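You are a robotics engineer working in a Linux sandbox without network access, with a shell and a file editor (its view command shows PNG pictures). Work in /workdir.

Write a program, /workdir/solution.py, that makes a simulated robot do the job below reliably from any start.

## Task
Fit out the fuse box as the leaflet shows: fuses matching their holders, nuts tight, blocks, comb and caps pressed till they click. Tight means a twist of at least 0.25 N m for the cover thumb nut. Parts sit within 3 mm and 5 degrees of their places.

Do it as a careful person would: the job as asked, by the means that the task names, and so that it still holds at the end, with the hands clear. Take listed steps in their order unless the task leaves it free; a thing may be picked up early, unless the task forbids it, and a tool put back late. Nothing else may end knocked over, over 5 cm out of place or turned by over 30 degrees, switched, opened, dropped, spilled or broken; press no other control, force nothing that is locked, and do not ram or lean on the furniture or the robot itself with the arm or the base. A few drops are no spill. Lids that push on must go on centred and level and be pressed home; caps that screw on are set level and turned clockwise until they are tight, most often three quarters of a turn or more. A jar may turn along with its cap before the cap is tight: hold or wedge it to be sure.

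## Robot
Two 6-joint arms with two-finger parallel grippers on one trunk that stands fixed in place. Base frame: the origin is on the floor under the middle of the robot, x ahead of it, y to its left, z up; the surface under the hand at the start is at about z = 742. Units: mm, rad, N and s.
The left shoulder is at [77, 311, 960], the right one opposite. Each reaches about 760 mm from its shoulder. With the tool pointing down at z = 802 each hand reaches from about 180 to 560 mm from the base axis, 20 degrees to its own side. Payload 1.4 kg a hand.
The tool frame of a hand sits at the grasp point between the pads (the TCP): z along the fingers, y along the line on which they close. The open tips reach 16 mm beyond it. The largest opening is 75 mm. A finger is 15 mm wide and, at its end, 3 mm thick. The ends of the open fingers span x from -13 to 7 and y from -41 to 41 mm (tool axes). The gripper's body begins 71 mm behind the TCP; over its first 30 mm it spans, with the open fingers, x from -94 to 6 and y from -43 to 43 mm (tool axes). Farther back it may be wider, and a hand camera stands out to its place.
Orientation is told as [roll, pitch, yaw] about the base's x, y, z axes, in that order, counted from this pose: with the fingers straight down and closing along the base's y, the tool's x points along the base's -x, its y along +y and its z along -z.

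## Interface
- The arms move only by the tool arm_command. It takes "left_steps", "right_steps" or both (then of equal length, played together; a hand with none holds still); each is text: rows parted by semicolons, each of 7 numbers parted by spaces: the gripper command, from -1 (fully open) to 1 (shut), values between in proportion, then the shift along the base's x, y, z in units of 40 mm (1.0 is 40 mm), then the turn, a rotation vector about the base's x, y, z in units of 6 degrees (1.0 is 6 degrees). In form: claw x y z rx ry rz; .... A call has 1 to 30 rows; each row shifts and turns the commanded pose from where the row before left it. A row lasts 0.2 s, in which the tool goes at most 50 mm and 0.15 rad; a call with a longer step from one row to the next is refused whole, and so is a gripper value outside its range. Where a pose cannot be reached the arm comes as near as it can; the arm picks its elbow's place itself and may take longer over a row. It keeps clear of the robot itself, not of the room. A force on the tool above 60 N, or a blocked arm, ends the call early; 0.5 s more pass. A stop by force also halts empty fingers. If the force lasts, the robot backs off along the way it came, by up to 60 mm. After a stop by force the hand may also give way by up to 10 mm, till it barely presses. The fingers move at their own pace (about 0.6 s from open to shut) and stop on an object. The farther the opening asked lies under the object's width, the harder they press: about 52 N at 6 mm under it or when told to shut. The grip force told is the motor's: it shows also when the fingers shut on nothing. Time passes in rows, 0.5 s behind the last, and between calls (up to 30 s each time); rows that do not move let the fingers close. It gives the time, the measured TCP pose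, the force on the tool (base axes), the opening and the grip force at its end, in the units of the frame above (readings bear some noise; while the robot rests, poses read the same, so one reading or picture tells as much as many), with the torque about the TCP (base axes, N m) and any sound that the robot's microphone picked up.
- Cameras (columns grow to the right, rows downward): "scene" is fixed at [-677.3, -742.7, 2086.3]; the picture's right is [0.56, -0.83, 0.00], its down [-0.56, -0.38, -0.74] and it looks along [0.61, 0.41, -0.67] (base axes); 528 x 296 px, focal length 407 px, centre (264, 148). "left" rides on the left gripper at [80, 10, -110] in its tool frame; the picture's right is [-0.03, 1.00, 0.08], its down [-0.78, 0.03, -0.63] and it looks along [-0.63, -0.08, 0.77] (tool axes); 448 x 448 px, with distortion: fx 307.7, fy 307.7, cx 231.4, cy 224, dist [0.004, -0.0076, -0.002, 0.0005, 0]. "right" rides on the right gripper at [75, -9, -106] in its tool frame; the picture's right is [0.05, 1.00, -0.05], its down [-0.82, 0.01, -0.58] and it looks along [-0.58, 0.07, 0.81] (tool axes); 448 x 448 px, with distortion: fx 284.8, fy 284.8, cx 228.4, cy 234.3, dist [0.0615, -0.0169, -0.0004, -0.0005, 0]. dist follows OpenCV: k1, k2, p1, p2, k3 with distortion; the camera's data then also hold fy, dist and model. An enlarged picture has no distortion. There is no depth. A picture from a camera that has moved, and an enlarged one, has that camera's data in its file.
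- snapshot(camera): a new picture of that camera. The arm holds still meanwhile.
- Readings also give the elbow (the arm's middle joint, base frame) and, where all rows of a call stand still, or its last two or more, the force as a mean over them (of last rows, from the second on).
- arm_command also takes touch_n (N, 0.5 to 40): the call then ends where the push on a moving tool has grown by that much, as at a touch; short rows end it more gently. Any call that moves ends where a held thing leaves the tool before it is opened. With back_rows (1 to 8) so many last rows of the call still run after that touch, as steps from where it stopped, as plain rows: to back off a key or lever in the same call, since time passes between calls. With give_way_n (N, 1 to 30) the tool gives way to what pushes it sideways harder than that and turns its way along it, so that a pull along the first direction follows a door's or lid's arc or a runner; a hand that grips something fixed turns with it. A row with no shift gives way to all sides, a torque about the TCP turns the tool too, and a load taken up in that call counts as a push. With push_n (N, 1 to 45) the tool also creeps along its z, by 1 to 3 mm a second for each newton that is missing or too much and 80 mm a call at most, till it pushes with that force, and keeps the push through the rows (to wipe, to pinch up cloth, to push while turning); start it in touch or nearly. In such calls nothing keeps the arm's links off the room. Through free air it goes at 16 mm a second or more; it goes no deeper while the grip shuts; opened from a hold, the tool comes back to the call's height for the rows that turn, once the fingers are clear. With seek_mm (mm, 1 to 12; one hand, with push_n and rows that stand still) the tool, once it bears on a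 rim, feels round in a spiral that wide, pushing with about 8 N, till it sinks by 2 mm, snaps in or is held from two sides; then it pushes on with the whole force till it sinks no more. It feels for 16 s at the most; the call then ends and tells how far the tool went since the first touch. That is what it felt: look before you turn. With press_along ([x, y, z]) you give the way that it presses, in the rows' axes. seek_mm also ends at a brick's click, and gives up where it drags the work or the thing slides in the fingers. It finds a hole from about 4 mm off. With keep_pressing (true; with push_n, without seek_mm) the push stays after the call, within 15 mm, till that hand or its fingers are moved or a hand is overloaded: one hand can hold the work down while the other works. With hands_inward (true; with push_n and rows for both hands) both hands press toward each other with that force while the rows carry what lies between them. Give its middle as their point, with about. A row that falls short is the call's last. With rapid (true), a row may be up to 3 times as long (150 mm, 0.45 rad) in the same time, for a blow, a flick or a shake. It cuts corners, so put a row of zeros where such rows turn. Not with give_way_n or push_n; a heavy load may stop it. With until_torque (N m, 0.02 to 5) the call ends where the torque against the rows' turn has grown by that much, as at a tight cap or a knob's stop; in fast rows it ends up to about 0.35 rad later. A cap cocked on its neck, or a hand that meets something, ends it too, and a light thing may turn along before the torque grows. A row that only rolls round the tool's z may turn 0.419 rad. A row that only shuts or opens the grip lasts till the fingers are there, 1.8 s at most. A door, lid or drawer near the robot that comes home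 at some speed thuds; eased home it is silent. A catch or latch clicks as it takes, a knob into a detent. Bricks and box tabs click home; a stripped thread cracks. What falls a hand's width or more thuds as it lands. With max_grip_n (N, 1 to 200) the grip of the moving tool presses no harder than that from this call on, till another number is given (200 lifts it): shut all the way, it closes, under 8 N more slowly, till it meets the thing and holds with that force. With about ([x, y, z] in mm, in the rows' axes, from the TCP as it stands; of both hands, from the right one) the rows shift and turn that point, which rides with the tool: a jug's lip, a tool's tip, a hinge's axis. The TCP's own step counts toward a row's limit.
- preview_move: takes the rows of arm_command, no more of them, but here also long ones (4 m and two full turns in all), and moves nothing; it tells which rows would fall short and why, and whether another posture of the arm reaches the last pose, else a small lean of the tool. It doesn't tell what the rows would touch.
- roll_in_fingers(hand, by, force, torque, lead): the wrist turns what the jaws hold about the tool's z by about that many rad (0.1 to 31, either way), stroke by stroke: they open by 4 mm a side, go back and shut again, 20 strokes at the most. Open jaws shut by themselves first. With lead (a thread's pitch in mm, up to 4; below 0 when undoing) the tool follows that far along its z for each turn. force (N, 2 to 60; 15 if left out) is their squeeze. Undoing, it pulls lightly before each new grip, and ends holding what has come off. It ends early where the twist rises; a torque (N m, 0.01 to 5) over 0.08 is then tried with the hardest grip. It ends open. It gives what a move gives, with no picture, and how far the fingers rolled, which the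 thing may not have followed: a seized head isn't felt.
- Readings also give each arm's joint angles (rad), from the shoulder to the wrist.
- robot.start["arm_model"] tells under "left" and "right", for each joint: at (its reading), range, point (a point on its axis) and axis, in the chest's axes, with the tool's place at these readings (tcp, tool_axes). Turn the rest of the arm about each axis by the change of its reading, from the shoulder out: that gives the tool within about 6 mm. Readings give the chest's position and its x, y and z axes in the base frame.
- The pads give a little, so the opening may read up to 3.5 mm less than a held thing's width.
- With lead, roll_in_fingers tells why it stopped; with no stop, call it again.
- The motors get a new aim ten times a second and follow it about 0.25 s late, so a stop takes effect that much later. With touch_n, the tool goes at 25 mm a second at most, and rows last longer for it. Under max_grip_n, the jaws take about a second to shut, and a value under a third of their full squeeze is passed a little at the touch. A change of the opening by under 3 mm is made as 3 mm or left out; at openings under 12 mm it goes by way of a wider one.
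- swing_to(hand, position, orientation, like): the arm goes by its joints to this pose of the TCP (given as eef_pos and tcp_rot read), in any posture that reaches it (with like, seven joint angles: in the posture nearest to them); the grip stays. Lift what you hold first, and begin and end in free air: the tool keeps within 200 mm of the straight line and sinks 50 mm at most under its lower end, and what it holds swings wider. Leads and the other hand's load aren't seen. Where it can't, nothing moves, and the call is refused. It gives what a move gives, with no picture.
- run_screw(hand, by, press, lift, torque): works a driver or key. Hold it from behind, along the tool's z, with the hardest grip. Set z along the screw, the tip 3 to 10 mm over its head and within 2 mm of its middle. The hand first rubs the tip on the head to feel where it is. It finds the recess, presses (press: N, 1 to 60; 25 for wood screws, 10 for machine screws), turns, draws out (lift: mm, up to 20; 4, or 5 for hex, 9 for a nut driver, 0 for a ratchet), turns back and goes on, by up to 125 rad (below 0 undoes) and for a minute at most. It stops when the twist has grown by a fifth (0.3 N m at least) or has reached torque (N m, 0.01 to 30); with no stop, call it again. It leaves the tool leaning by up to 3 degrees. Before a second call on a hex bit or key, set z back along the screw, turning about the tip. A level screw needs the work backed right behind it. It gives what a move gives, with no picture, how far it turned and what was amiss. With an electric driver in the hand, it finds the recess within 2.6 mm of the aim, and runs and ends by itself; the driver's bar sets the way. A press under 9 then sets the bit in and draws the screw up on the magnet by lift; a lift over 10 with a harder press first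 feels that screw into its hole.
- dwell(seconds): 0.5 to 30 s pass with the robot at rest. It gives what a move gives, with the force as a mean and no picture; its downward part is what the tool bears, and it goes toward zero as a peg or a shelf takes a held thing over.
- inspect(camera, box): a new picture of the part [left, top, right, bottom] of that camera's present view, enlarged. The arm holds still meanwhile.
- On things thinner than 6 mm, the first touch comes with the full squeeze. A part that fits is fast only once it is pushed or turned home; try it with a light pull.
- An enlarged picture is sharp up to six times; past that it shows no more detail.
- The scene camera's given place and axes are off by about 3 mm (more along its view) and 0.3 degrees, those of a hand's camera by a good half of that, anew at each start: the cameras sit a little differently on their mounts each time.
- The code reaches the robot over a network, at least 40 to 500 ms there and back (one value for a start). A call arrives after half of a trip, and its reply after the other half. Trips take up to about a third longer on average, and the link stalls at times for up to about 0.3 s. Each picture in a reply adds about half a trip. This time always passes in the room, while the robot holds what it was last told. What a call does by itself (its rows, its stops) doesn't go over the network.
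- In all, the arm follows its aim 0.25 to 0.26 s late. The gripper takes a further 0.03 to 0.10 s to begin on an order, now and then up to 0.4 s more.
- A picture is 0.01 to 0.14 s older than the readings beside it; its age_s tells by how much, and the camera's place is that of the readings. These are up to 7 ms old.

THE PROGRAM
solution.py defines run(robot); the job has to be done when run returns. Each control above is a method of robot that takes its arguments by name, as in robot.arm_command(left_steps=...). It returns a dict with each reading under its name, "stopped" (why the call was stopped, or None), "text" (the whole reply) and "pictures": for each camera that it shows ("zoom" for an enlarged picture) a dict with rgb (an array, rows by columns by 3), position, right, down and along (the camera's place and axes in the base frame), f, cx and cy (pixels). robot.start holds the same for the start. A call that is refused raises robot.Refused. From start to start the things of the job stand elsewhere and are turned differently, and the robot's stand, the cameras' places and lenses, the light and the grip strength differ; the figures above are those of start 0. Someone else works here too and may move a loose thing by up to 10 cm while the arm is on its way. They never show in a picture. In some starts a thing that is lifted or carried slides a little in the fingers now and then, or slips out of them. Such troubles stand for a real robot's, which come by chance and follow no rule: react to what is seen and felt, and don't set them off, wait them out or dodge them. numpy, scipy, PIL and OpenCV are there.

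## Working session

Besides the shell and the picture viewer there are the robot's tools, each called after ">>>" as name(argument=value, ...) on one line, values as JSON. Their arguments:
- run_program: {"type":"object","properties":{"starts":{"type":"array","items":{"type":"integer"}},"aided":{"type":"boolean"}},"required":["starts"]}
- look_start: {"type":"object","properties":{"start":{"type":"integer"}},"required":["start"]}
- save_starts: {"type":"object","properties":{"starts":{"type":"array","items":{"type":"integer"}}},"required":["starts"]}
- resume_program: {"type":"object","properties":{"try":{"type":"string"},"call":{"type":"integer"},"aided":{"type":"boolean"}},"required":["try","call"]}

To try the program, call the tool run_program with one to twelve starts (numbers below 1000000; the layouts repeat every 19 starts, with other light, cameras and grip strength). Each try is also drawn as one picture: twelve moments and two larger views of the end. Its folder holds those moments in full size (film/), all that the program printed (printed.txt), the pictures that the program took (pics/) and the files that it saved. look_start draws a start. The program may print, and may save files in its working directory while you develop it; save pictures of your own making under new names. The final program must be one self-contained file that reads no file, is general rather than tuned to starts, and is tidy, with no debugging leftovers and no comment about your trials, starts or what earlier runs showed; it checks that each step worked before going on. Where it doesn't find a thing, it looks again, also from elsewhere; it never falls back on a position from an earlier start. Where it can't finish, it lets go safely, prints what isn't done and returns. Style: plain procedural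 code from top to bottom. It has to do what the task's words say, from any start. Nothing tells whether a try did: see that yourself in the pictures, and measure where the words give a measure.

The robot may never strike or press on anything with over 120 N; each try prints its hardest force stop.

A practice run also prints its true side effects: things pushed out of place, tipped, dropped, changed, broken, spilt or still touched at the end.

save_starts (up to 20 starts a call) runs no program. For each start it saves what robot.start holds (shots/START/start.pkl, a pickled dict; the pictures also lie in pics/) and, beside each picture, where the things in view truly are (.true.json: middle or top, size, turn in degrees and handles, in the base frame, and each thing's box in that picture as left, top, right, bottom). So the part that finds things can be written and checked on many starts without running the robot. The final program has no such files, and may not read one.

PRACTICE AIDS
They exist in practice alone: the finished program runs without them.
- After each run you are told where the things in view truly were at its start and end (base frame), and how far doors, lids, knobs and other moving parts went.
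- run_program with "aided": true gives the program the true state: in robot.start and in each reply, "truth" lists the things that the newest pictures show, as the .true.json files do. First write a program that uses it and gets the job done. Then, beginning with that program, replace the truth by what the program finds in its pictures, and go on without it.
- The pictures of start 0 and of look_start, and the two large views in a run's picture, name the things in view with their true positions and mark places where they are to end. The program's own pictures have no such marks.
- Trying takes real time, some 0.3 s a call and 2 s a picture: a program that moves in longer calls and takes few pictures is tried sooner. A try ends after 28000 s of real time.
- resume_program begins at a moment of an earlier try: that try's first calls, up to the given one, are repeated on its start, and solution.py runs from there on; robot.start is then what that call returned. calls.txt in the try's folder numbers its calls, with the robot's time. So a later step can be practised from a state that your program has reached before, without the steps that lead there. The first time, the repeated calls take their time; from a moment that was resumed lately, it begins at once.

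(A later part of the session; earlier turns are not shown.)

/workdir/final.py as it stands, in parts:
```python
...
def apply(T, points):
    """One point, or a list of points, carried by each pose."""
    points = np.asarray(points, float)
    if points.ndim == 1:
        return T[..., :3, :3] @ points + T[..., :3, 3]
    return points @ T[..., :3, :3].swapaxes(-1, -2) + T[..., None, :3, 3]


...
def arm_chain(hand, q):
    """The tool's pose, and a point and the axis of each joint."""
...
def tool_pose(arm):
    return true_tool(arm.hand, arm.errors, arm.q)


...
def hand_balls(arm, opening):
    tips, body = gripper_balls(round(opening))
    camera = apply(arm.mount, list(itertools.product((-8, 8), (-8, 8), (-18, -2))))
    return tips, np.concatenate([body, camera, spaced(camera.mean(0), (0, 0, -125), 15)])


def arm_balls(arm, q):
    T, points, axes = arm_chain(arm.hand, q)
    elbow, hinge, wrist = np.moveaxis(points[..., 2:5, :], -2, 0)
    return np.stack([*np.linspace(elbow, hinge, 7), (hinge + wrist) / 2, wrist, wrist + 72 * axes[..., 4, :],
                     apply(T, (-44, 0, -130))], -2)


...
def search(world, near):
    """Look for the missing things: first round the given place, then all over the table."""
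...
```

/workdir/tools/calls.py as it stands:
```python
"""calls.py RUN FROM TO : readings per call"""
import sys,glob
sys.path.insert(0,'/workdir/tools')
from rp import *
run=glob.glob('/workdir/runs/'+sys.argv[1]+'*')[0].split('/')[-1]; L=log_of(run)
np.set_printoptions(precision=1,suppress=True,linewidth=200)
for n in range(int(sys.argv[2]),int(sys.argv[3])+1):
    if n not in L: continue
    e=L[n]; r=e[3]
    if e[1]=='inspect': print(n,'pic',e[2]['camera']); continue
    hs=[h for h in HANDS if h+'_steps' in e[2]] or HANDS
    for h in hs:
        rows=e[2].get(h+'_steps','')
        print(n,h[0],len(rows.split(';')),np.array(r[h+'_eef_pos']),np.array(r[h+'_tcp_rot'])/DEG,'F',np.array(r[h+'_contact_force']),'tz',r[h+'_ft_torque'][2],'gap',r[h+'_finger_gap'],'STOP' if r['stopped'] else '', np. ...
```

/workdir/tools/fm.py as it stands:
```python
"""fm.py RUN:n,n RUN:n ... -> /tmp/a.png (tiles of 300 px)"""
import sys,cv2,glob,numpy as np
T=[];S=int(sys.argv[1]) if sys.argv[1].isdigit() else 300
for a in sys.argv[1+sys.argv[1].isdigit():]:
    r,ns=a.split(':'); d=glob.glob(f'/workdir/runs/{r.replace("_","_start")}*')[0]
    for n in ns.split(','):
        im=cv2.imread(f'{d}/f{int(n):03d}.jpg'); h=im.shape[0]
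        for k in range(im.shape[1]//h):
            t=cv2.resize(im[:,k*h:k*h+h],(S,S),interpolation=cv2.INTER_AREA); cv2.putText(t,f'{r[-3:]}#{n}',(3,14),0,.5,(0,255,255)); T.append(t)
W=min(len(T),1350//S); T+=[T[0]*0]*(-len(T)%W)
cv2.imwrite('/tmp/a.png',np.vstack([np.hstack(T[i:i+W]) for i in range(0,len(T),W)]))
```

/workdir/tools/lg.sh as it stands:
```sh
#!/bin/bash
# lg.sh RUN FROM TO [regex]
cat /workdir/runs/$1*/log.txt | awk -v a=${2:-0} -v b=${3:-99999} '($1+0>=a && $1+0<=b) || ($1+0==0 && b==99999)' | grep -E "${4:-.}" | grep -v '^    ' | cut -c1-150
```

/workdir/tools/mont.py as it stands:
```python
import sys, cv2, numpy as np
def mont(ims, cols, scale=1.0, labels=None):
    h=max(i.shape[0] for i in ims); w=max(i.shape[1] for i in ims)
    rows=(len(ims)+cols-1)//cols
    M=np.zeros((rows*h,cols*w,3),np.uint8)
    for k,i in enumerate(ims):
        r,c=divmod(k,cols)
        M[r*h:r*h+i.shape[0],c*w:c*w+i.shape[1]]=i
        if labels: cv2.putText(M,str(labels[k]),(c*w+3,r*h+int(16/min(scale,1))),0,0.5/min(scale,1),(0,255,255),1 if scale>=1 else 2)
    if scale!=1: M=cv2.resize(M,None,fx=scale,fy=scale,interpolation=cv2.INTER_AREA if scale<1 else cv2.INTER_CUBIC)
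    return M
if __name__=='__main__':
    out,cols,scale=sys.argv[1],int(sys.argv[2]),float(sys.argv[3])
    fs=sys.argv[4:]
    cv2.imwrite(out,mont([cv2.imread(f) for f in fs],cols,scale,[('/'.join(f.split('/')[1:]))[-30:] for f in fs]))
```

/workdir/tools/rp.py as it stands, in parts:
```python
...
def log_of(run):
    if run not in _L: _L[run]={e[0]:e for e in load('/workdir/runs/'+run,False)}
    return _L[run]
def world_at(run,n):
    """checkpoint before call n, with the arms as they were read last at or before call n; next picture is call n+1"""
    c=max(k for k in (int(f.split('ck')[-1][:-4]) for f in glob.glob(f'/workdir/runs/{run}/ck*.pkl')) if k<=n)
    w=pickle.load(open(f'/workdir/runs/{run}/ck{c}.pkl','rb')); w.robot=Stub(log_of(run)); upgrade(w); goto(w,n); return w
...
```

>>> run_program(starts=[273,276,277,279,280,281,266,271,272,274,275,282], aided=true)

```text
start 273: the program ran to its end; ended at 3690 s after 1885 calls; force stops 0; side effects: fusebox nut on the floor; picture: runs/044_start273/film.png
truly, at the start (base frame, mm): blue cartridge fuse middle [411.0, 314.0, 753.0], turned 104.0 degrees; red cartridge fuse middle [568.0, 489.0, 753.0], turned -47.0 degrees; fuse box cover middle [582.0, -302.0, 757.0], turned -87.0 degrees; blue fuse holder middle [507.0, 354.0, 746.0], turned -33.0 degrees; fuse cap middle [481.0, -445.0, 745.0], turned 18.0 degrees; red fuse holder middle [482.0, 190.0, 761.0], turned -89.0 degrees; fuse cap middle [417.0, -284.0, 745.0], turned -110.0 degrees; green fuse holder middle [321.0, 315.0, 746.0], turned -120.0 degrees; fuse cap middle [356.0, -63.0, 745.0], turned -3.0 degrees; yellow fuse holder middle [485.0, 258.0, 761.0], turned -112.0 degrees; fuse cap middle [240.0, -378.0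, 745.0], turned 106.0 degrees; isolator block middle [321.0, 48.0, 752.0], turned 164.0 degrees; busbar comb middle [713.0, 166.0, 740.0], turned 85.0 degrees; cover thumb nut middle [477.0, -380.0, 742.0], turned 126.0 degrees; cover thumb nut middle [330.0, -328.0, 742.0], turned 22.0 degrees; fuse box base middle [506.0, -34.0, 778.0], turned -114.0 degrees
truly, at the end (base frame, mm): blue cartridge fuse middle [411.0, 314.0, 753.0], turned 104.0 degrees; red cartridge fuse middle [568.0, 489.0, 753.0], turned -47.0 degrees; green cartridge fuse middle [691.0, 86.0, 753.0], turned -90.0 degrees; yellow cartridge fuse middle [713.0, 29.0, 753.0], turned 166.0 degrees; fuse box cover middle [467.0, -17.0, 799.0], turned -115.0 degrees; blue fuse holder middle [472.0, -5.0, 784.0], turned -115.0 degrees; fuse cap middle [481.0, -445.0, 745.0], turned 18.0 degrees; red fuse holder middle [463.0, -23.0, 784.0], turned -115.0 degrees; fuse cap middle [417.0, -284.0, 745.0], turned -110.0 degrees; green fuse holder middle [455.0, -42.0, 784.0], turned -115.0 degrees; fuse cap middle [382.0, -378.0, 745.0], turned -54.0 degrees; yellow fuse holder middle [447.0, -61.0, 784.0], turned -115.0 degrees; fuse cap middle [240.0, -378.0, 745.0], turned 106.0 degrees; isolator block middle [484.0, 20.0, 788.0], turned -115.0 degrees; busbar comb middle [496.0, -35.0, 791.0], turned -115.0 degrees; cover thumb nut middle [500.0, 55.0, 814.0], turned -43.0 degrees
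1885 10

start 276: the program ran to its end; ended at 2111 s after 1511 calls; force stops 0; side effects: none; picture: runs/044_start276/film.png
truly, at the start (base frame, mm): blue cartridge fuse middle [443.0, 184.0, 758.0], turned -99.0 degrees; red cartridge fuse middle [440.0, 147.0, 758.0], turned -121.0 degrees; green cartridge fuse middle [598.0, 105.0, 758.0], turned -86.0 degrees; yellow cartridge fuse middle [384.0, -169.0, 758.0], turned 21.0 degrees; fuse box cover middle [528.0, -295.0, 762.0], turned -76.0 degrees; blue fuse holder middle [300.0, 2.0, 750.0], turned 27.0 degrees; fuse cap middle [613.0, -184.0, 750.0], turned 59.0 degrees; red fuse holder middle [338.0, 147.0, 766.0], turned -97.0 degrees; fuse cap middle [327.0, -79.0, 750.0], turned -89.0 degrees; green fuse holder middle [299.0, 245.0, 750.0], turned 55.0 degrees; fuse cap middle [289.0, -195.0, 750.0], turned -4.0 degrees; yellow fuse holder middle [601.0, 458.0, 750.0], turned 161.0 degrees; fuse cap middle [224.0, -346.0, 750.0], turned -160.0 degrees; isolator block middle [343.0, 397.0, 757.0], turned -66.0 degrees; busbar comb middle [684.0, 288.0, 745.0], turned -75.0 degrees; cover thumb nut middle [316.0, -226.0, 747.0], turned 65.0 degrees
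truly, at the end (base frame, mm): red cartridge fuse middle [494.0, -46.0, 809.0], turned 15.0 degrees; green cartridge fuse middle [492.0, -67.0, 809.0], turned 0.0 degrees; yellow cartridge fuse middle [492.0, -87.0, 809.0], turned -135.0 degrees; fuse box cover middle [495.0, -40.0, 804.0], turned -92.0 degrees; blue fuse holder middle [494.0, -26.0, 789.0], turned -92.0 degrees; fuse cap middle [493.0, -67.0, 824.0], turned 126.0 degrees; red fuse holder middle [494.0, -46.0, 789.0], turned -92.0 degrees; fuse cap middle [494.0, -26.0, 824.0], turned 102.0 degrees; green fuse holder middle [493.0, -67.0, 789.0], turned -92.0 degrees; fuse cap middle [492.0, -88.0, 824.0], turned -96.0 degrees; yellow fuse holder middle [492.0, -88.0, 789.0], turned -92.0 degrees; fuse cap middle [494.0, -46.0, 824.0], turned -140.0 degrees; isolator block middle [496.0, 1.0, 793.0], turned -92.0 degrees; cover thumb nut middle [491.0, -119.0, 818.0], turned 107.0 degrees; cover thumb nut middle [497.0, 40.0, 818.0], turned 48.0 degrees
1511 1

start 277: the program ran to its end; ended at 1342 s after 836 calls; force stops 0; side effects: none; picture: runs/044_start277/film.png
truly, at the start (base frame, mm): blue cartridge fuse middle [380.0, 353.0, 765.0], turned -52.0 degrees; red cartridge fuse middle [498.0, 405.0, 765.0], turned 25.0 degrees; green cartridge fuse middle [652.0, 309.0, 765.0], turned -172.0 degrees; yellow cartridge fuse middle [549.0, 394.0, 765.0], turned -34.0 degrees; fuse box cover middle [646.0, -351.0, 768.0], turned -19.0 degrees; fuse cap middle [367.0, -469.0, 757.0], turned -142.0 degrees; red fuse holder middle [274.0, 423.0, 757.0], turned 167.0 degrees; fuse cap middle [370.0, -265.0, 757.0], turned -176.0 degrees; green fuse holder middle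 [360.0, 169.0, 757.0], turned -22.0 degrees; fuse cap middle [443.0, -490.0, 757.0], turned -37.0 degrees; yellow fuse holder middle [652.0, 17.0, 757.0], turned -179.0 degrees; fuse cap middle [427.0, -166.0, 757.0], turned -111.0 degrees; isolator block middle [284.0, 284.0, 763.0], turned -112.0 degrees; busbar comb middle [606.0, 348.0, 751.0], turned -84.0 degrees; cover thumb nut middle [625.0, -228.0, 753.0], turned 179.0 degrees; cover thumb nut middle [395.0, -57.0, 753.0], turned -157.0 degrees
truly, at the end (base frame, mm): blue cartridge fuse middle [376.0, 349.0, 765.0], turned -52.0 degrees; red cartridge fuse middle [498.0, 405.0, 765.0], turned 25.0 degrees; yellow cartridge fuse middle [549.0, 394.0, 765.0], turned -34.0 degrees; fuse box cover middle [646.0, -351.0, 768.0], turned -19.0 degrees; blue fuse holder middle [455.0, -2.0, 795.0], turned -86.0 degrees; fuse cap middle [367.0, -469.0, 757.0], turned -142.0 degrees; red fuse holder middle [456.0, -22.0, 795.0], turned -86.0 degrees; fuse cap middle [370.0, -265.0, 757.0], turned -176.0 degrees; green fuse holder middle [458.0, -43.0, 795.0], turned -86.0 degrees; fuse cap middle [443.0, -490.0, 757.0], turned -37.0 degrees; yellow fuse holder middle [279.0, 1.0, 772.0], turned 141.0 degrees; fuse cap middle [427.0, -166.0, 757.0], turned -111.0 degrees; isolator block middle [453.0, 26.0, 800.0], turned -86.0 degrees; busbar comb middle [353.0, 442.0, 751.0], turned -175.0 degrees; cover thumb nut middle [625.0, -228.0, 753.0], turned 179.0 degrees; cover thumb nut middle [360.0, -375.0, 753.0], turned 41.0 degrees
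836 10

start 279: the program ran to its end; ended at 2212 s after 1621 calls; force stops 0; side effects: none; picture: runs/044_start279/film.png
truly, at the start (base frame, mm): blue cartridge fuse middle [503.0, 304.0, 763.0], turned 79.0 degrees; red cartridge fuse middle [377.0, 275.0, 763.0], turned 75.0 degrees; green cartridge fuse middle [328.0, 349.0, 763.0], turned -23.0 degrees; yellow cartridge fuse middle [362.0, 176.0, 763.0], turned -34.0 degrees; fuse box cover middle [637.0, -204.0, 766.0], turned -75.0 degrees; blue fuse holder middle [613.0, 550.0, 755.0], turned -141.0 degrees; fuse cap middle [465.0, -183.0, 754.0], turned 9.0 degrees; red fuse holder middle [415.0, 505.0, 755.0], turned -177.0 degrees; fuse cap middle [446.0, -298.0, 754.0], turned -152.0 degrees; green fuse holder middle [309.0, 118.0, 755.0], turned 10.0 degrees; yellow fuse holder middle [403.0, 360.0, 771.0], turned -101.0 degrees; fuse cap middle [548.0, -342.0, 754.0], turned 6.0 degrees; isolator block middle [483.0, 234.0, 775.0], turned -90.0 degrees; busbar comb middle [757.0, 339.0, 749.0], turned 47.0 degrees; cover thumb nut middle [374.0, 8.0, 751.0], turned 156.0 degrees; cover thumb nut middle [407.0, -129.0, 751.0], turned -105.0 degrees
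truly, at the end (base frame, mm): red cartridge fuse middle [511.0, 61.0, 816.0], turned 23.0 degrees; green cartridge fuse middle [509.0, 40.0, 816.0], turned -149.0 degrees; yellow cartridge fuse middle [508.0, 19.0, 816.0], turned -135.0 degrees; fuse box cover middle [511.0, 69.0, 810.0], turned -93.0 degrees; blue fuse holder middle [512.0, 83.0, 794.0], turned -93.0 degrees; fuse cap middle [512.0, 83.0, 832.0], turned 13.0 degrees; red fuse holder middle [511.0, 62.0, 795.0], turned -93.0 degrees; fuse cap middle [509.0, 40.0, 832.0], turned -114.0 degrees; green fuse holder middle [510.0, 40.0, 795.0], turned -93.0 degrees; fuse cap middle [511.0, 62.0, 832.0], turned -105.0 degrees; yellow fuse holder middle [508.0, 19.0, 795.0], turned -93.0 degrees; fuse cap middle [508.0, 19.0, 832.0], turned -166.0 degrees; isolator block middle [513.0, 111.0, 799.0], turned -93.0 degrees; busbar comb middle [547.0, 63.0, 802.0], turned -93.0 degrees; cover thumb nut middle [515.0, 151.0, 826.0], turned 61.0 degrees; cover thumb nut middle [507.0, -15.0, 826.0], turned -109.0 degrees
1621 0

start 280: the program ran to its end; ended at 2771 s after 1757 calls; force stops 0; side effects: none; picture: runs/044_start280/film.png
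truly, at the start (base frame, mm): blue cartridge fuse middle [318.0, -67.0, 750.0], turned -119.0 degrees; red cartridge fuse middle [479.0, 218.0, 750.0], turned -174.0 degrees; green cartridge fuse middle [535.0, 149.0, 750.0], turned -119.0 degrees; yellow cartridge fuse middle [526.0, 351.0, 750.0], turned -32.0 degrees; fuse box cover middle [515.0, -287.0, 753.0], turned -95.0 degrees; blue fuse holder middle [319.0, 328.0, 741.0], turned 46.0 degrees; fuse cap middle [288.0, -270.0, 741.0], turned -157.0 degrees; red fuse holder middle [574.0, 493.0, 741.0], turned 153.0 degrees; fuse cap middle [691.0, -459.0, 741.0], turned -118.0 degrees; green fuse holder middle [253.0, 72.0, 741.0], turned -34.0 degrees; fuse cap middle [516.0, -520.0, 741.0], turned 18.0 degrees; yellow fuse holder middle [467.0, 336.0, 741.0], turned -16.0 degrees; fuse cap middle [329.0, -363.0, 741.0], turned -48.0 degrees; isolator block middle [466.0, 154.0, 762.0], turned -82.0 degrees; busbar comb middle [767.0, 329.0, 736.0], turned 156.0 degrees; cover thumb nut middle [371.0, -230.0, 738.0], turned -117.0 degrees
truly, at the end (base frame, mm): red cartridge fuse middle [509.0, -46.0, 805.0], turned -48.0 degrees; green cartridge fuse middle [507.0, -68.0, 805.0], turned -149.0 degrees; yellow cartridge fuse middle [504.0, -90.0, 805.0], turned -81.0 degrees; fuse box cover middle [510.0, -40.0, 799.0], turned -95.0 degrees; blue fuse holder middle [510.0, -25.0, 782.0], turned -95.0 degrees; fuse cap middle [509.0, -47.0, 821.0], turned 127.0 degrees; red fuse holder middle [509.0, -47.0, 782.0], turned -95.0 degrees; fuse cap middle [510.0, -25.0, 821.0], turned 63.0 degrees; green fuse holder middle [507.0, -69.0, 782.0], turned -95.0 degrees; fuse cap middle [507.0, -69.0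, 821.0], turned -121.0 degrees; yellow fuse holder middle [505.0, -91.0, 782.0], turned -95.0 degrees; fuse cap middle [505.0, -91.0, 821.0], turned -99.0 degrees; isolator block middle [513.0, 4.0, 787.0], turned -95.0 degrees; busbar comb middle [546.0, -46.0, 790.0], turned -95.0 degrees; cover thumb nut middle [517.0, 46.0, 814.0], turned -121.0 degrees; cover thumb nut middle [502.0, -125.0, 814.0], turned 177.0 degrees
1757 0

start 281: the program ran to its end; ended at 2315 s after 1618 calls; force stops 1, the hardest at 60 N; side effects: none; picture: runs/044_start281/film.png
truly, at the start (base frame, mm): blue cartridge fuse middle [750.0, 316.0, 754.0], turned -109.0 degrees; red cartridge fuse middle [705.0, 345.0, 754.0], turned -90.0 degrees; green cartridge fuse middle [531.0, 203.0, 754.0], turned 15.0 degrees; yellow cartridge fuse middle [680.0, 473.0, 754.0], turned 170.0 degrees; fuse box cover middle [496.0, -247.0, 758.0], turned -109.0 degrees; blue fuse holder middle [386.0, 182.0, 746.0], turned 168.0 degrees; fuse cap middle [355.0, -318.0, 746.0], turned -18.0 degrees; red fuse holder middle [376.0, 512.0, 746.0], turned -132.0 degrees; fuse cap middle [261.0, -28.0, 746.0], turned 157.0 degrees; green fuse holder middle [263.0, 279.0, 746.0], turned -84.0 degrees; fuse cap middle [309.0, -140.0, 746.0], turned 168.0 degrees; yellow fuse holder middle [491.0, 308.0, 762.0], turned -92.0 degrees; fuse cap middle [572.0, -382.0, 746.0], turned 124.0 degrees; isolator block middle [425.0, 408.0, 753.0], turned 81.0 degrees; busbar comb middle [652.0, 13.0, 740.0], turned -109.0 degrees; cover thumb nut middle [409.0, -373.0, 742.0], turned 12.0 degrees
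truly, at the end (base frame, mm): blue cartridge fuse middle [525.0, 48.0, 810.0], turned -173.0 degrees; red cartridge fuse middle [522.0, 26.0, 810.0], turned -102.0 degrees; green cartridge fuse middle [522.0, 4.0, 810.0], turned 147.0 degrees; yellow cartridge fuse middle [519.0, -19.0, 810.0], turned 71.0 degrees; fuse box cover middle [524.0, 32.0, 804.0], turned -94.0 degrees; blue fuse holder middle [524.0, 48.0, 787.0], turned -94.0 degrees; fuse cap middle [520.0, -19.0, 826.0], turned -166.0 degrees; red fuse holder middle [523.0, 26.0, 787.0], turned -94.0 degrees; fuse cap middle [523.0, 26.0, 826.0], turned 154.0 degrees; green fuse holder middle [522.0, 3.0, 787.0], turned -94.0 degrees; fuse cap middle [524.0, 48.0, 826.0], turned 42.0 degrees; yellow fuse holder middle [520.0, -19.0, 787.0], turned -94.0 degrees; fuse cap middle [522.0, 3.0, 826.0], turned -64.0 degrees; isolator block middle [526.0, 77.0, 792.0], turned -94.0 degrees; cover thumb nut middle [529.0, 118.0, 820.0], turned -48.0 degrees; cover thumb nut middle [518.0, -53.0, 820.0], turned 52.0 degrees
1618 1

start 266: the program ran to its end; ended at 2993 s after 1667 calls; force stops 0; side effects: none; picture: runs/044_start266/film.png
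truly, at the start (base frame, mm): red cartridge fuse middle [489.0, 199.0, 761.0], turned 162.0 degrees; green cartridge fuse middle [432.0, 102.0, 761.0], turned 7.0 degrees; fuse box cover middle [516.0, -317.0, 765.0], turned -105.0 degrees; blue fuse holder middle [341.0, 170.0, 753.0], turned -3.0 degrees; fuse cap middle [419.0, -169.0, 753.0], turned 125.0 degrees; red fuse holder middle [413.0, 289.0, 753.0], turned -28.0 degrees; fuse cap middle [400.0, -517.0, 753.0], turned -1.0 degrees; green fuse holder middle [613.0, 391.0, 753.0], turned 39.0 degrees; fuse cap middle [338.0, -144.0, 753.0], turned -1.0 degrees; yellow fuse holder middle [397.0, 25.0, 753.0], turned -1.0 degrees; fuse cap middle [324.0, -280.0, 753.0], turned 19.0 degrees; isolator block middle [494.0, 139.0, 774.0], turned -99.0 degrees; busbar comb middle [712.0, 250.0, 747.0], turned 69.0 degrees; cover thumb nut middle [395.0, -278.0, 749.0], turned -25.0 degrees; cover thumb nut middle [442.0, -458.0, 749.0], turned 48.0 degrees; fuse box base middle [546.0, -45.0, 788.0], turned -93.0 degrees
truly, at the end (base frame, mm): red cartridge fuse middle [544.0, -57.0, 817.0], turned 109.0 degrees; fuse box cover middle [545.0, -50.0, 811.0], turned -93.0 degrees; blue fuse holder middle [545.0, -34.0, 795.0], turned -93.0 degrees; fuse cap middle [542.0, -79.0, 834.0], turned -154.0 degrees; red fuse holder middle [544.0, -57.0, 795.0], turned -93.0 degrees; fuse cap middle [541.0, -102.0, 834.0], turned -108.0 degrees; green fuse holder middle [543.0, -79.0, 795.0], turned -93.0 degrees; fuse cap middle [545.0, -34.0, 834.0], turned -100.0 degrees; yellow fuse holder middle [541.0, -102.0, 795.0], turned -93.0 degrees; fuse cap middle [544.0, -57.0, 834.0], turned -46.0 degrees;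 isolator block middle [547.0, -4.0, 800.0], turned -93.0 degrees; busbar comb middle [583.0, -55.0, 802.0], turned -94.0 degrees; cover thumb nut middle [549.0, 38.0, 828.0], turned -3.0 degrees; cover thumb nut middle [540.0, -137.0, 828.0], turned 17.0 degrees
1667 1

start 271: the program ran to its end; ended at 3561 s after 2085 calls; force stops 0; side effects: none; picture: runs/044_start271/film.png
truly, at the start (base frame, mm): red cartridge fuse middle [492.0, 129.0, 757.0], turned -172.0 degrees; green cartridge fuse middle [456.0, 78.0, 757.0], turned -96.0 degrees; yellow cartridge fuse middle [394.0, 99.0, 757.0], turned 77.0 degrees; fuse box cover middle [668.0, -246.0, 761.0], turned -89.0 degrees; blue fuse holder middle [413.0, -9.0, 749.0], turned 0.0 degrees; fuse cap middle [393.0, -211.0, 749.0], turned -148.0 degrees; red fuse holder middle [552.0, 258.0, 765.0], turned -40.0 degrees; green fuse holder middle [575.0, 362.0, 749.0], turned 9.0 degrees; fuse cap middle [527.0, -289.0, 749.0], turned 71.0 degrees; yellow fuse holder middle [382.0, 236.0, 749.0], turned 22.0 degrees; fuse cap middle [416.0, -132.0, 749.0], turned 152.0 degrees; isolator block middle [441.0, 401.0, 756.0], turned 136.0 degrees; busbar comb middle [785.0, 381.0, 744.0], turned 86.0 degrees; cover thumb nut middle [514.0, -166.0, 745.0], turned 64.0 degrees; fuse box base middle [601.0, 22.0, 783.0], turned -92.0 degrees
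truly, at the end (base frame, mm): red cartridge fuse middle [618.0, 5.0, 811.0], turned -13.0 degrees; green cartridge fuse middle [618.0, -16.0, 811.0], turned 70.0 degrees; yellow cartridge fuse middle [617.0, -37.0, 811.0], turned 25.0 degrees; fuse box cover middle [619.0, 12.0, 805.0], turned -91.0 degrees; blue fuse holder middle [619.0, 27.0, 789.0], turned -90.0 degrees; fuse cap middle [618.0, -38.0, 827.0], turned 76.0 degrees; red fuse holder middle [619.0, 5.0, 789.0], turned -90.0 degrees; fuse cap middle [619.0, 27.0, 827.0], turned 75.0 degrees; green fuse holder middle [619.0, -16.0, 789.0], turned -90.0 degrees; fuse cap middle [619.0, -16.0, 827.0], turned 79.0 degrees; yellow fuse holder middle [618.0, -38.0, 789.0], turned -90.0 degrees; fuse cap middle [619.0, 5.0, 827.0], turned 119.0 degrees; isolator block middle [619.0, 56.0, 794.0], turned -90.0 degrees; busbar comb middle [655.0, 9.0, 797.0], turned -91.0 degrees; cover thumb nut middle [619.0, 96.0, 821.0], turned 21.0 degrees; cover thumb nut middle [618.0, -71.0, 821.0], turned 68.0 degrees
SystemExit('too many troubles')
2085 12

start 272: the program ran to its end; ended at 2323 s after 1749 calls; force stops 0; side effects: none; picture: runs/044_start272/film.png
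truly, at the start (base frame, mm): red cartridge fuse middle [638.0, 451.0, 758.0], turned -80.0 degrees; green cartridge fuse middle [482.0, 462.0, 758.0], turned -132.0 degrees; yellow cartridge fuse middle [316.0, 428.0, 758.0], turned -157.0 degrees; fuse box cover middle [547.0, -213.0, 761.0], turned -83.0 degrees; blue fuse holder middle [407.0, 320.0, 749.0], turned -101.0 degrees; fuse cap middle [382.0, -352.0, 749.0], turned 175.0 degrees; red fuse holder middle [364.0, -6.0, 749.0], turned -11.0 degrees; fuse cap middle [407.0, -193.0, 749.0], turned -40.0 degrees; green fuse holder middle [287.0, 322.0, 749.0], turned -173.0 degrees; fuse cap middle [341.0, -150.0, 749.0], turned 174.0 degrees; yellow fuse holder middle [624.0, 502.0, 749.0], turned -89.0 degrees; fuse cap middle [690.0, -429.0, 749.0], turned 179.0 degrees; isolator block middle [360.0, 192.0, 770.0], turned -83.0 degrees; busbar comb middle [415.0, 411.0, 744.0], turned -179.0 degrees; cover thumb nut middle [660.0, -97.0, 746.0], turned -155.0 degrees; cover thumb nut middle [719.0, -309.0, 746.0], turned 145.0 degrees
truly, at the end (base frame, mm): red cartridge fuse middle [551.0, 47.0, 812.0], turned 140.0 degrees; green cartridge fuse middle [551.0, 25.0, 812.0], turned 166.0 degrees; yellow cartridge fuse middle [551.0, 3.0, 812.0], turned -32.0 degrees; fuse box cover middle [551.0, 54.0, 806.0], turned -88.0 degrees; blue fuse holder middle [550.0, 69.0, 790.0], turned -88.0 degrees; fuse cap middle [551.0, 3.0, 828.0], turned 178.0 degrees; red fuse holder middle [551.0, 47.0, 790.0], turned -88.0 degrees; fuse cap middle [551.0, 47.0, 828.0], turned -40.0 degrees; green fuse holder middle [551.0, 25.0, 790.0], turned -88.0 degrees; fuse cap middle [550.0, 69.0, 828.0], turned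 177.0 degrees; yellow fuse holder middle [551.0, 3.0, 790.0], turned -88.0 degrees; fuse cap middle [551.0, 25.0, 828.0], turned -89.0 degrees; isolator block middle [549.0, 98.0, 795.0], turned -88.0 degrees; busbar comb middle [587.0, 52.0, 797.0], turned -89.0 degrees; cover thumb nut middle [547.0, 139.0, 822.0], turned -134.0 degrees; cover thumb nut middle [553.0, -31.0, 822.0], turned 36.0 degrees
1749 0

start 274: the program ran to its end; ended at 2511 s after 1761 calls; force stops 0; side effects: none; picture: runs/044_start274/film.png
truly, at the start (base frame, mm): blue cartridge fuse middle [485.0, 189.0, 759.0], turned -123.0 degrees; red cartridge fuse middle [754.0, 245.0, 759.0], turned 173.0 degrees; green cartridge fuse middle [682.0, 160.0, 759.0], turned -91.0 degrees; yellow cartridge fuse middle [459.0, 144.0, 759.0], turned 46.0 degrees; fuse box cover middle [579.0, -288.0, 763.0], turned 89.0 degrees; blue fuse holder middle [484.0, 270.0, 752.0], turned -86.0 degrees; fuse cap middle [369.0, -67.0, 751.0], turned -5.0 degrees; red fuse holder middle [333.0, 34.0, 752.0], turned -58.0 degrees; fuse cap middle [352.0, -408.0, 751.0], turned -93.0 degrees; green fuse holder middle [357.0, 128.0, 752.0], turned -24.0 degrees; fuse cap middle [411.0, -332.0, 751.0], turned 60.0 degrees; yellow fuse holder middle [364.0, 368.0, 752.0], turned -32.0 degrees; fuse cap middle [347.0, -318.0, 751.0], turned 55.0 degrees; isolator block middle [748.0, 167.0, 758.0], turned -89.0 degrees; busbar comb middle [278.0, 202.0, 746.0], turned -44.0 degrees; cover thumb nut middle [381.0, -237.0, 748.0], turned 12.0 degrees
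truly, at the end (base frame, mm): blue cartridge fuse middle [535.0, 9.0, 811.0], turned -124.0 degrees; yellow cartridge fuse middle [516.0, -49.0, 811.0], turned 175.0 degrees; fuse box cover middle [531.0, -3.0, 805.0], turned -108.0 degrees; blue fuse holder middle [535.0, 9.0, 790.0], turned -107.0 degrees; fuse cap middle [535.0, 9.0, 826.0], turned 147.0 degrees; red fuse holder middle [529.0, -10.0, 790.0], turned -107.0 degrees; fuse cap middle [517.0, -50.0, 826.0], turned -62.0 degrees; green fuse holder middle [523.0, -30.0, 790.0], turned -107.0 degrees; fuse cap middle [529.0, -10.0, 826.0], turned 57.0 degrees; yellow fuse holder middle [517.0, -50.0, 790.0], turned -107.0 degrees; fuse cap middle [523.0, -30.0, 826.0], turned -165.0 degrees; isolator block middle [543.0, 35.0, 794.0], turned -107.0 degrees; cover thumb nut middle [555.0, 72.0, 820.0], turned -141.0 degrees; cover thumb nut middle [508.0, -81.0, 820.0], turned -113.0 degrees
1761 0

start 275: the program ran to its end; ended at 2963 s after 1838 calls; force stops 1, the hardest at 60 N; side effects: none; picture: runs/044_start275/film.png
truly, at the start (base frame, mm): blue cartridge fuse middle [446.0, 204.0, 757.0], turned -54.0 degrees; red cartridge fuse middle [718.0, 394.0, 757.0], turned -163.0 degrees; yellow cartridge fuse middle [572.0, 266.0, 757.0], turned 43.0 degrees; fuse box cover middle [597.0, -255.0, 761.0], turned -102.0 degrees; blue fuse holder middle [386.0, 376.0, 748.0], turned -2.0 degrees; fuse cap middle [415.0, -99.0, 748.0], turned 169.0 degrees; red fuse holder middle [401.0, -8.0, 748.0], turned -14.0 degrees; fuse cap middle [580.0, -397.0, 748.0], turned 165.0 degrees; green fuse holder middle [484.0, 238.0, 748.0], turned 26.0 degrees; fuse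 cap middle [629.0, -475.0, 748.0], turned -167.0 degrees; yellow fuse holder middle [534.0, 549.0, 748.0], turned 73.0 degrees; fuse cap middle [529.0, -446.0, 748.0], turned -32.0 degrees; isolator block middle [370.0, 160.0, 756.0], turned 15.0 degrees; busbar comb middle [772.0, 296.0, 742.0], turned -37.0 degrees; cover thumb nut middle [740.0, -73.0, 744.0], turned 41.0 degrees; cover thumb nut middle [386.0, -162.0, 744.0], turned 145.0 degrees
truly, at the end (base frame, mm): blue cartridge fuse middle [583.0, 38.0, 814.0], turned -62.0 degrees; red cartridge fuse middle [583.0, 15.0, 814.0], turned 30.0 degrees; fuse box cover middle [585.0, 22.0, 808.0], turned -89.0 degrees; blue fuse holder middle [584.0, 38.0, 791.0], turned -89.0 degrees; fuse cap middle [584.0, 38.0, 831.0], turned 151.0 degrees; red fuse holder middle [584.0, 15.0, 791.0], turned -89.0 degrees; fuse cap middle [585.0, -32.0, 831.0], turned -19.0 degrees; green fuse holder middle [585.0, -8.0, 791.0], turned -89.0 degrees; fuse cap middle [585.0, -8.0, 831.0], turned -80.0 degrees; yellow fuse holder middle [585.0, -31.0, 791.0], turned -89.0 degrees; fuse cap middle [584.0, 15.0, 831.0], turned 12.0 degrees; isolator block middle [583.0, 68.0, 796.0], turned -89.0 degrees; busbar comb middle [623.0, 19.0, 799.0], turned -89.0 degrees; cover thumb nut middle [586.0, -67.0, 825.0], turned -42.0 degrees; cover thumb nut middle [582.0, 111.0, 825.0], turned 111.0 degrees
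1838 1

start 282: the program ran to its end; ended at 2386 s after 1671 calls; force stops 0; side effects: none; picture: runs/044_start282/film.png
truly, at the start (base frame, mm): blue cartridge fuse middle [400.0, 411.0, 754.0], turned -156.0 degrees; red cartridge fuse middle [657.0, 208.0, 754.0], turned 176.0 degrees; green cartridge fuse middle [702.0, 193.0, 754.0], turned 128.0 degrees; yellow cartridge fuse middle [711.0, 88.0, 754.0], turned -27.0 degrees; fuse box cover middle [572.0, -135.0, 757.0], turned -80.0 degrees; blue fuse holder middle [425.0, 351.0, 746.0], turned 102.0 degrees; fuse cap middle [396.0, -3.0, 745.0], turned 59.0 degrees; red fuse holder middle [367.0, 529.0, 746.0], turned -115.0 degrees; fuse cap middle [652.0, -283.0, 745.0], turned -173.0 degrees; green fuse holder middle [317.0, 374.0, 746.0], turned -65.0 degrees; fuse cap middle [413.0, -94.0, 745.0], turned -12.0 degrees; yellow fuse holder middle [302.0, 264.0, 746.0], turned 128.0 degrees; fuse cap middle [365.0, -261.0, 745.0], turned 154.0 degrees; isolator block middle [459.0, 276.0, 766.0], turned -80.0 degrees; cover thumb nut middle [428.0, -181.0, 742.0], turned 88.0 degrees; cover thumb nut middle [399.0, -134.0, 742.0], turned 11.0 degrees
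truly, at the end (base frame, mm): blue cartridge fuse middle [502.0, 123.0, 806.0], turned 149.0 degrees; red cartridge fuse middle [508.0, 103.0, 806.0], turned -161.0 degrees; green cartridge fuse middle [512.0, 81.0, 806.0], turned 28.0 degrees; yellow cartridge fuse middle [518.0, 61.0, 806.0], turned 174.0 degrees; fuse box cover middle [507.0, 109.0, 801.0], turned -76.0 degrees; blue fuse holder middle [502.0, 123.0, 785.0], turned -76.0 degrees; fuse cap middle [502.0, 123.0, 822.0], turned -1.0 degrees; red fuse holder middle [508.0, 103.0, 785.0], turned -76.0 degrees; fuse cap middle [518.0, 61.0, 822.0], turned -77.0 degrees; green fuse holder middle [512.0, 82.0, 785.0], turned -76.0 degrees; fuse cap middle [508.0, 103.0, 822.0], turned -35.0 degrees; yellow fuse holder middle [518.0, 61.0, 785.0], turned -76.0 degrees; fuse cap middle [512.0, 82.0, 822.0], turned -5.0 degrees; isolator block middle [496.0, 150.0, 789.0], turned -76.0 degrees; cover thumb nut middle [526.0, 29.0, 816.0], turned -123.0 degrees; cover thumb nut middle [486.0, 189.0, 816.0], turned 162.0 degrees
1671 1
```

```bash
cd /workdir; for s in 273 277 271 276 281 266 275 282; do echo == $s; grep TROU runs/044_start$s/log.txt | cut -c1-200; done
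```

```text
== 273
1065  TROUBLE the nut is not on its seat @ fit_part deliver mount 
1676  TROUBLE not found: nut @ fit_part deliver find_lost search 
1831  TROUBLE no hand reaches the nut @ fit_part deliver free_up draw_nearer 
1838  TROUBLE no hand reaches the nut @ fit_part deliver free_up draw_nearer 
1845  TROUBLE no hand reaches the nut @ fit_part deliver free_up draw_nearer 
1852  TROUBLE no hand reaches the nut @ fit_part deliver free_up draw_nearer 
1859  TROUBLE no hand reaches the nut @ fit_part deliver free_up draw_nearer 
1866  TROUBLE no hand reaches the nut @ fit_part deliver free_up draw_nearer 
1873  TROUBLE no hand reaches the nut @ fit_part deliver free_up draw_nearer 
1880  TROUBLE no hand reaches the nut @ do_job persist fit_part deliver free_up draw_nearer 
== 277
659  TROUBLE the arm did not get there @ fit_part deliver pick_up settle steer play 
676  TROUBLE the arm did not get there @ fit_part deliver pick_up settle steer play 
695  TROUBLE the arm did not get there @ fit_part deliver pick_up settle steer play 
713  TROUBLE the arm did not get there @ fit_part deliver pick_up settle steer play 
730  TROUBLE the arm did not get there @ fit_part deliver pick_up settle steer play 
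747  TROUBLE the arm did not get there @ fit_part deliver pick_up settle steer play 
766  TROUBLE the arm did not get there @ fit_part deliver pick_up settle steer play 
788  TROUBLE the arm did not get there @ fit_part deliver pick_up settle play 
809  TROUBLE the arm did not get there @ fit_part deliver pick_up settle steer play 
827  TROUBLE the arm did not get there @ do_job persist fit_part deliver pick_up settle steer play 
== 271
318  TROUBLE the fingers closed to 0.0 mm, not on the blue fuse @ make_room deliver pick_up close_on 
940  TROUBLE stopped in row 4 (left hand): the held thing left the tool; the commanded pose is now the measured one @ fit_part deliver pick_up withdraw steer play 
2022  TROUBLE the box could not be slid to its place @ slide_box 
2029  TROUBLE the box could not be slid to its place @ slide_box 
2036  TROUBLE the box could not be slid to its place @ slide_box 
2043  TROUBLE the box could not be slid to its place @ slide_box 
2050  TROUBLE the box could not be slid to its place @ slide_box 
2057  TROUBLE the box could not be slid to its place @ slide_box 
2064  TROUBLE the box could not be slid to its place @ slide_box 
2071  TROUBLE the box could not be slid to its place @ slide_box 
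2078  TROUBLE the box could not be slid to its place @ slide_box 
== 276
364  TROUBLE stopped in row 7 (right hand): the held thing left the tool; the commanded pose is now the measured one @ fit_part deliver put_down come_over travel play 
== 281
1577  TROUBLE stopped in row 1 (right hand): the force on the tool passed its limit at 60 N (the readings are from after the stop); the commanded pose is now the measured one @ slide_box drag play 
== 266
748  TROUBLE zero-size array to reduction operation minimum which has no identity @ fit_part deliver mount steer _amin 
== 275
801  TROUBLE stopped in row 2 (right hand): the force on the tool passed its limit at 60 N (the readings are from after the stop); the commanded pose is now the measured one @ fit_part deliver mount p
== 282
477  TROUBLE stopped in row 7 (right hand): the held thing left the tool; the commanded pose is now the measured one @ fit_part deliver put_down come_over travel play 
```

```bash
cd /workdir && tools/lg.sh 044_start273 1000 1130 '.' | grep -v step | cut -c1-210 | head -50
```

```text
1000 nut measure .58 .77 [1.1 1.1 1.2 2.8] [-0.1 0.2 0.2 -2.3] .48 [-0.1 -3.4 0.3 4.3 -0.3 5.5] #112
1000 nut off [-0.4 -0.1 -0.2 -0.7 -0.4 15.7] (3, 0.7) T[2.1 3.0 19.8]3 
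1003 nut peck [0.0 0.0 0.0] (3, 0.4) T[2.8 1.8 16.7]3 
1007 nut lowered [-0.6 0.3 7.9] [1.3 0.8 3.8] 
1007 nut MISS T[3.7 2.2 8.7]3 
1012 nut peck [-0.5 1.1 0.0] (4, 0.4) T[3.3 3.1 16.7]3 
1016 nut lowered [-0.9 0.3 7.4] [-0.8 -0.4 4.0] 
1016 nut MISS T[1.9 3.6 8.7]3 
1023 nut peck [-0.7 -1.0 0.0] (5, 1.4) T[4.1 1.3 16.7]3 
1027 nut lowered [0.9 -0.4 7.8] [-0.3 -0.1 3.9] 
1027 nut MISS T[4.1 1.3 8.7]3 
1034 nut peck [1.2 -0.1 -0.0] (5, 0.6) T[4.1 1.3 18.7]3 
1038 nut lowered [-1.4 -0.8 7.6] [-1.4 -1.0 2.8] 
1038 nut MISS T[3.7 2.2 8.7]3 
1044 nut measure .56 .80 [1.2 1.3 1.3 3.7] [-0.0 0.5 -0.5 -2.9] .38 [0.8 -2.2 0.3 0.6 0.1 0.6] #113
1044 nut off [-0.1 0.2 0.1 1.3 0.6 16.4] (5, 0.6) T[3.0 5.7 21.8]3 
1048 nut peck [0.0 0.0 0.0] (4, 0.4) T[4.6 2.2 17.8]3 
1054 nut lowered [-1.3 0.4 6.6] [-1.7 -0.9 5.7] 
1057  >> heard: thud 
1059 nut measure .58 [0.3 -3.5 -0.4 1.9] .09 [0.2 0.4 -0.0 0.3 -0.4 -0.2] #114
1059 nut SEATED? .09 [0.6 0.2 -0.3] [1.5 -3.5 -2.1] 
1062 nut measure .73 [0.1 -1.1 1.0 -1.7] .20 [4.3 -3.2 2.0 -0.8 -0.8 -2.2] #115
1062 nut SEATED? .20 [4.3 -3.3 2.0] [-0.0 -0.8 0.2] 
1065 nut measure .66 [0.5 3.3 -1.4 1.3] .19 [-0.7 -0.5 -0.1 1.1 -1.8 -2.8] #116
1065 nut SEATED? .19 [-0.2 -0.6 -0.6] [-0.3 0.0 -1.3] 
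1065  TROUBLE the nut is not on its seat @ fit_part deliver mount 
1072 box found .65 [-0.7 -1.9 0.5 -0.2] #117
1075 nut measure .71 [0.4 -1.5 1.0 -1.0] .21 [-0.3 0.3 0.0 0.4 -0.3 -0.1] #118
1075 nut SEATED? .21 [-0.1 -0.1 -0.4] [0.1 -1.7 2.3] 
1078 nut measure .67 [-0.0 -0.8 -0.8 -0.3] .19 [-0.2 -0.4 -0.1 -1.1 -2.7 -2.3] #119
1078 nut SEATED? .19 [-0.4 -0.7 -0.1] [-1.1 -1.1 0.3] 
1081 nut measure .67 [0.0 3.6 -1.0 1.1] .28 [0.4 -13.1 -0.4 -1.0 0.1 -0.7] #120
1081 nut SEATED? .28 [0.8 -12.8 -0.5] [-1.4 0.6 3.2] 
1087 nut examine .73 [359 -21.0 746] [0.3 -0.4 2.4] .00 free #121
1089 nut examine .84 [335 -73 746] [4.2 5.7 2.7] .00 free #122
1091 nut examine .02 [334 -71 741] [-0.2 2.8 0.0] .00 flat #123
1099 nut examine .70 [344 -55 746] [1.5 0.2 1.7] .00 free #124
1105 nut examine .15 [235 -375 741] [-13.5 -4.2 0.1] .03 flat #125
1108 nut examine .14 [626 156 741] [14.4 -0.6 0.0] .00 flat #126
1111 nut examine .15 [235 -375 741] [-2.1 -13.3 -0.0] .00 flat #127
1113 nut examine .18 [231 -372 746] [-5.4 -13.0 -0.1] .00 flat #128
1120 nut examine .00 [566 151 741] [0.0 0.0 0.0] .00 flat #129
1123 nut examine .08 [454 -161 741] [-0.1 4.1 0.0] .00 flat #130
1125 nut examine .18 [236 -375 741] [-11.5 -4.9 -0.0] .08 flat #131
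1128 nut examine .15 [625 158 746] [6.0 -1.7 0.0] .00 flat #132
1130 nut examine .06 [626 156 741] [3.1 -2.9 0.1] .00 flat #133
```

```bash
cd /workdir && tools/lg.sh 044_start277 600 680 '.' | grep -v step | cut -c1-210 | head -24; python3 tools/calls.py 044_start277 653 660 j | cut -c1-260
```

```text
605 ghold measure .80 .76 [-0.1 -0.0 0.2 0.7] [0.2 -1.8 1.4 0.1] .72 [0.2 0.3 0.3 -0.4 0.2 -0.0] #79
605 ghold off [0.0 0.2 0.4 -0.2 0.2 17.2] (4, 0.8) T? 
607 ghold peck [0.0 0.0 0.0] (2, 0.5) T? 
613 ghold lowered [-0.1 -0.7 4.1] [-2.2 -1.4 3.8] 
615  press 10 [0.6 -0.6 -2.6] [-0.2 -0.6 8.2] 40.7 
616  press 18 [1.3 -2.1 -5.2] [0.1 -0.1 15.4] 40.7 
617  press 26 [2.5 -3.8 -10.2] [-1.1 -0.4 22.5] 40.7 
618  >> heard: snap 
618  press 34 [4.2 -6.2 -19.6] [0.7 1.1 28.0] 40.7 
621 ghold DONE T? 
621 yhold LEG left 3.6 table 55.0 20.4 [361 550] 
627 yhold examine .76 [361 550 790] [-0.2 -0.1 2.2] .62 flat #80
635 yhold closed 19.4 20.4 [-0.1 0.0 0.0 -0.4 -0.0 0.9] 
637 yhold in hand .68 [0.1 0.5 -0.4 1.9 0.0 1.8] #81
641 yhold in hand .86 [0.1 -0.3 0.1 -0.3 -0.2 0.7] #82
648 yhold examine .96 [280 -0.3 773] [1.3 0.4 0.5] .91 flat #83
648 yhold LEG right .34 seat 5.0 41.5 [282 0.1] 
654 yhold examine .77 [282 0.1 773] [0.5 -1.0 -0.3] .70 flat #84
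658  >> right hand out of reach, approached as far as the arm can: row 1 (row 1: the arm would meet the robot's body; short by 6.0 mm and 0.0 rad) 
659  TROUBLE the arm did not get there @ fit_part deliver pick_up settle steer play 
670 box found .66 [-0.1 0.5 -0.9 -0.2] #85
670 yhold LEG right .38 seat .00 41.5 [282 -0.9] 
672 yhold examine .79 [282 -0.9 773] [-1.6 1.4 -0.3] .71 flat #86
675  >> right hand out of reach, approached as far as the arm can: row 2 (row 2: the arm would meet the robot's body; short by 4.0 mm and 0.0 rad) 
653 r 1 [268.3  16.7 922.1] [-16.9  -0.2 138.7] F [-0.8 -1.5 -2.2] tz -0.05 gap 74.9  [1.13, 0.22, 0.0, 1.86, 0.78, 1.65, -1.3]
654 pic right
655 r 2 [268.1  16.7 921.9] [-16.8  -0.5 138.6] F [-0.8 -0.5 -0.4] tz -0.02 gap 61.6  [1.13, 0.22, 0.0, 1.86, 0.78, 1.64, -1.3]
656 r 15 [269.1  16.5 813.5] [ -3.5   0.3 138.6] F [-0.8 -1.8  1.1] tz -0.01 gap 61.6  [1.11, 0.55, 0.0, 1.81, 0.73, 1.59, -1.31]
657 r 1 [267.6  16.8 813.5] [ -3.2   0.5 138.8] F [-0.9 -1.3 -0.3] tz 0.03 gap 61.6  [1.11, 0.56, 0.0, 1.8, 0.73, 1.59, -1.31]
658 r 2 [267.8  16.7 813.5] [ -3.2   0.5 138.7] F [-0.6 -1.2 -0.5] tz -0.05 gap 61.6  [1.11, 0.56, 0.0, 1.8, 0.73, 1.59, -1.31]
659 l 1 [ 175.5  593.4 1086.5] [ -0.2 -24.9  68.8] F [ 0.7  0.2 -1.1] tz -0.01 gap 56.6  [-1.2, 0.01, 0.0, 1.4, 1.3, 1.57, 0.0]
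659 r 1 [267.8  16.7 813.6] [ -3.2   0.5 138.7] F [-0.1 -1.4  0.6] tz 0.01 gap 61.6  [1.11, 0.56, 0.0, 1.8, 0.73, 1.59, -1.31]
660 l 1 [ 175.5  593.4 1086.5] [ -0.2 -24.9  68.8] F [ 0.4 -0.2 -1. ] tz 0.06 gap 56.6  [-1.2, 0.01, 0.0, 1.4, 1.3, 1.57, 0.0]
660 r 1 [267.8  16.7 813.6] [ -3.2   0.5 138.7] F [-1.1  0.2  0. ] tz 0.0 gap 61.6  [1.11, 0.56, 0.0, 1.8, 0.73, 1.59, -1.31]
```

```bash
cd /workdir && cat > /tmp/t3.py <<'EOF'
import sys; sys.path[:0]=['/workdir/tools']
from rp import *
import lib,re
run='044_start277'; L=log_of(run)
for n in sorted(L):
    if "robot's body" in L[n][3].get('text',''):
        w=world_at(run,n+1); a=w.arms[1]
        out=[]
        for T in (arm_chain('right',a.q)[0],tool_pose(a)):
            P=apply(T,hand_balls(a,a.gap)[1]); d=np.maximum(P[:,0]-166,P[:,2]-922)-11; out.append((d.min().round(1),P[d.argmin()].round()))
        P=arm_balls(a,a.q); d=np.maximum(P[:,0]-166,P[:,2]-922)-45
        print(n,re.search(r'short by [\d.]+',L[n][3]['text'])[0],np.round(L[n+1][3]['right_eef_pos']),np.round(np.array(L[n+1][3]['right_tcp_rot'])/DEG),out,d.min().round(1))
EOF
python3 /tmp/t3.py; python3 tools/fm.py 400 044_273:111,112,113
```

```text
658 short by 6.0 [268.  17. 814.] [ -3.   1. 139.] [(np.float64(-8.3), array([169.,  35., 876.])), (np.float64(5.1), array([182.,  21., 869.]))] 16.5
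675 short by 4.0 [266.  19. 808.] [ -3.  -4. 139.] [(np.float64(-6.6), array([170.,  33., 876.])), (np.float64(6.6), array([184.,  19., 869.]))] 23.4
694 short by 7.0 [267.  18. 809.] [ -4.  -4. 140.] [(np.float64(-6.1), array([171.,  32., 878.])), (np.float64(7.0), array([184.,  18., 870.]))] 23.8
712 short by 6.0 [266.  18. 807.] [ -3.  -4. 139.] [(np.float64(-6.6), array([170.,  33., 876.])), (np.float64(6.6), array([184.,  19., 869.]))] 23.8
729 short by 7.0 [266.  18. 815.] [ -4.   1. 139.] [(np.float64(-11.2), array([166.,  35., 876.])), (np.float64(2.3), array([179.,  22., 869.]))] 13.5
746 short by 4.0 [266.  18. 807.] [ -3.  -4. 139.] [(np.float64(-5.8), array([171.,  32., 876.])), (np.float64(7.4), array([184.,  19., 868.]))] 24.7
765 short by 11.0 [266.  17. 814.] [ -4.   1. 139.] [(np.float64(-10.8), array([166.,  34., 876.])), (np.float64(2.7), array([180.,  20., 869.]))] 12.9
787 short by 3.0 [266.  18. 808.] [ -4.  -4. 139.] [(np.float64(-6.4), array([171.,  31., 877.])), (np.float64(6.8), array([184.,  18., 869.]))] 23.5
808 short by 3.0 [266.  18. 808.] [ -3.  -4. 139.] [(np.float64(-6.3), array([171.,  32., 877.])), (np.float64(6.8), array([184.,  18., 869.]))] 23.9
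826 short by 5.0 [267.  19. 808.] [ -3.  -4. 139.] [(np.float64(-5.5), array([171.,  33., 876.])), (np.float64(7.6), array([185.,  19., 869.]))] 24.5
```

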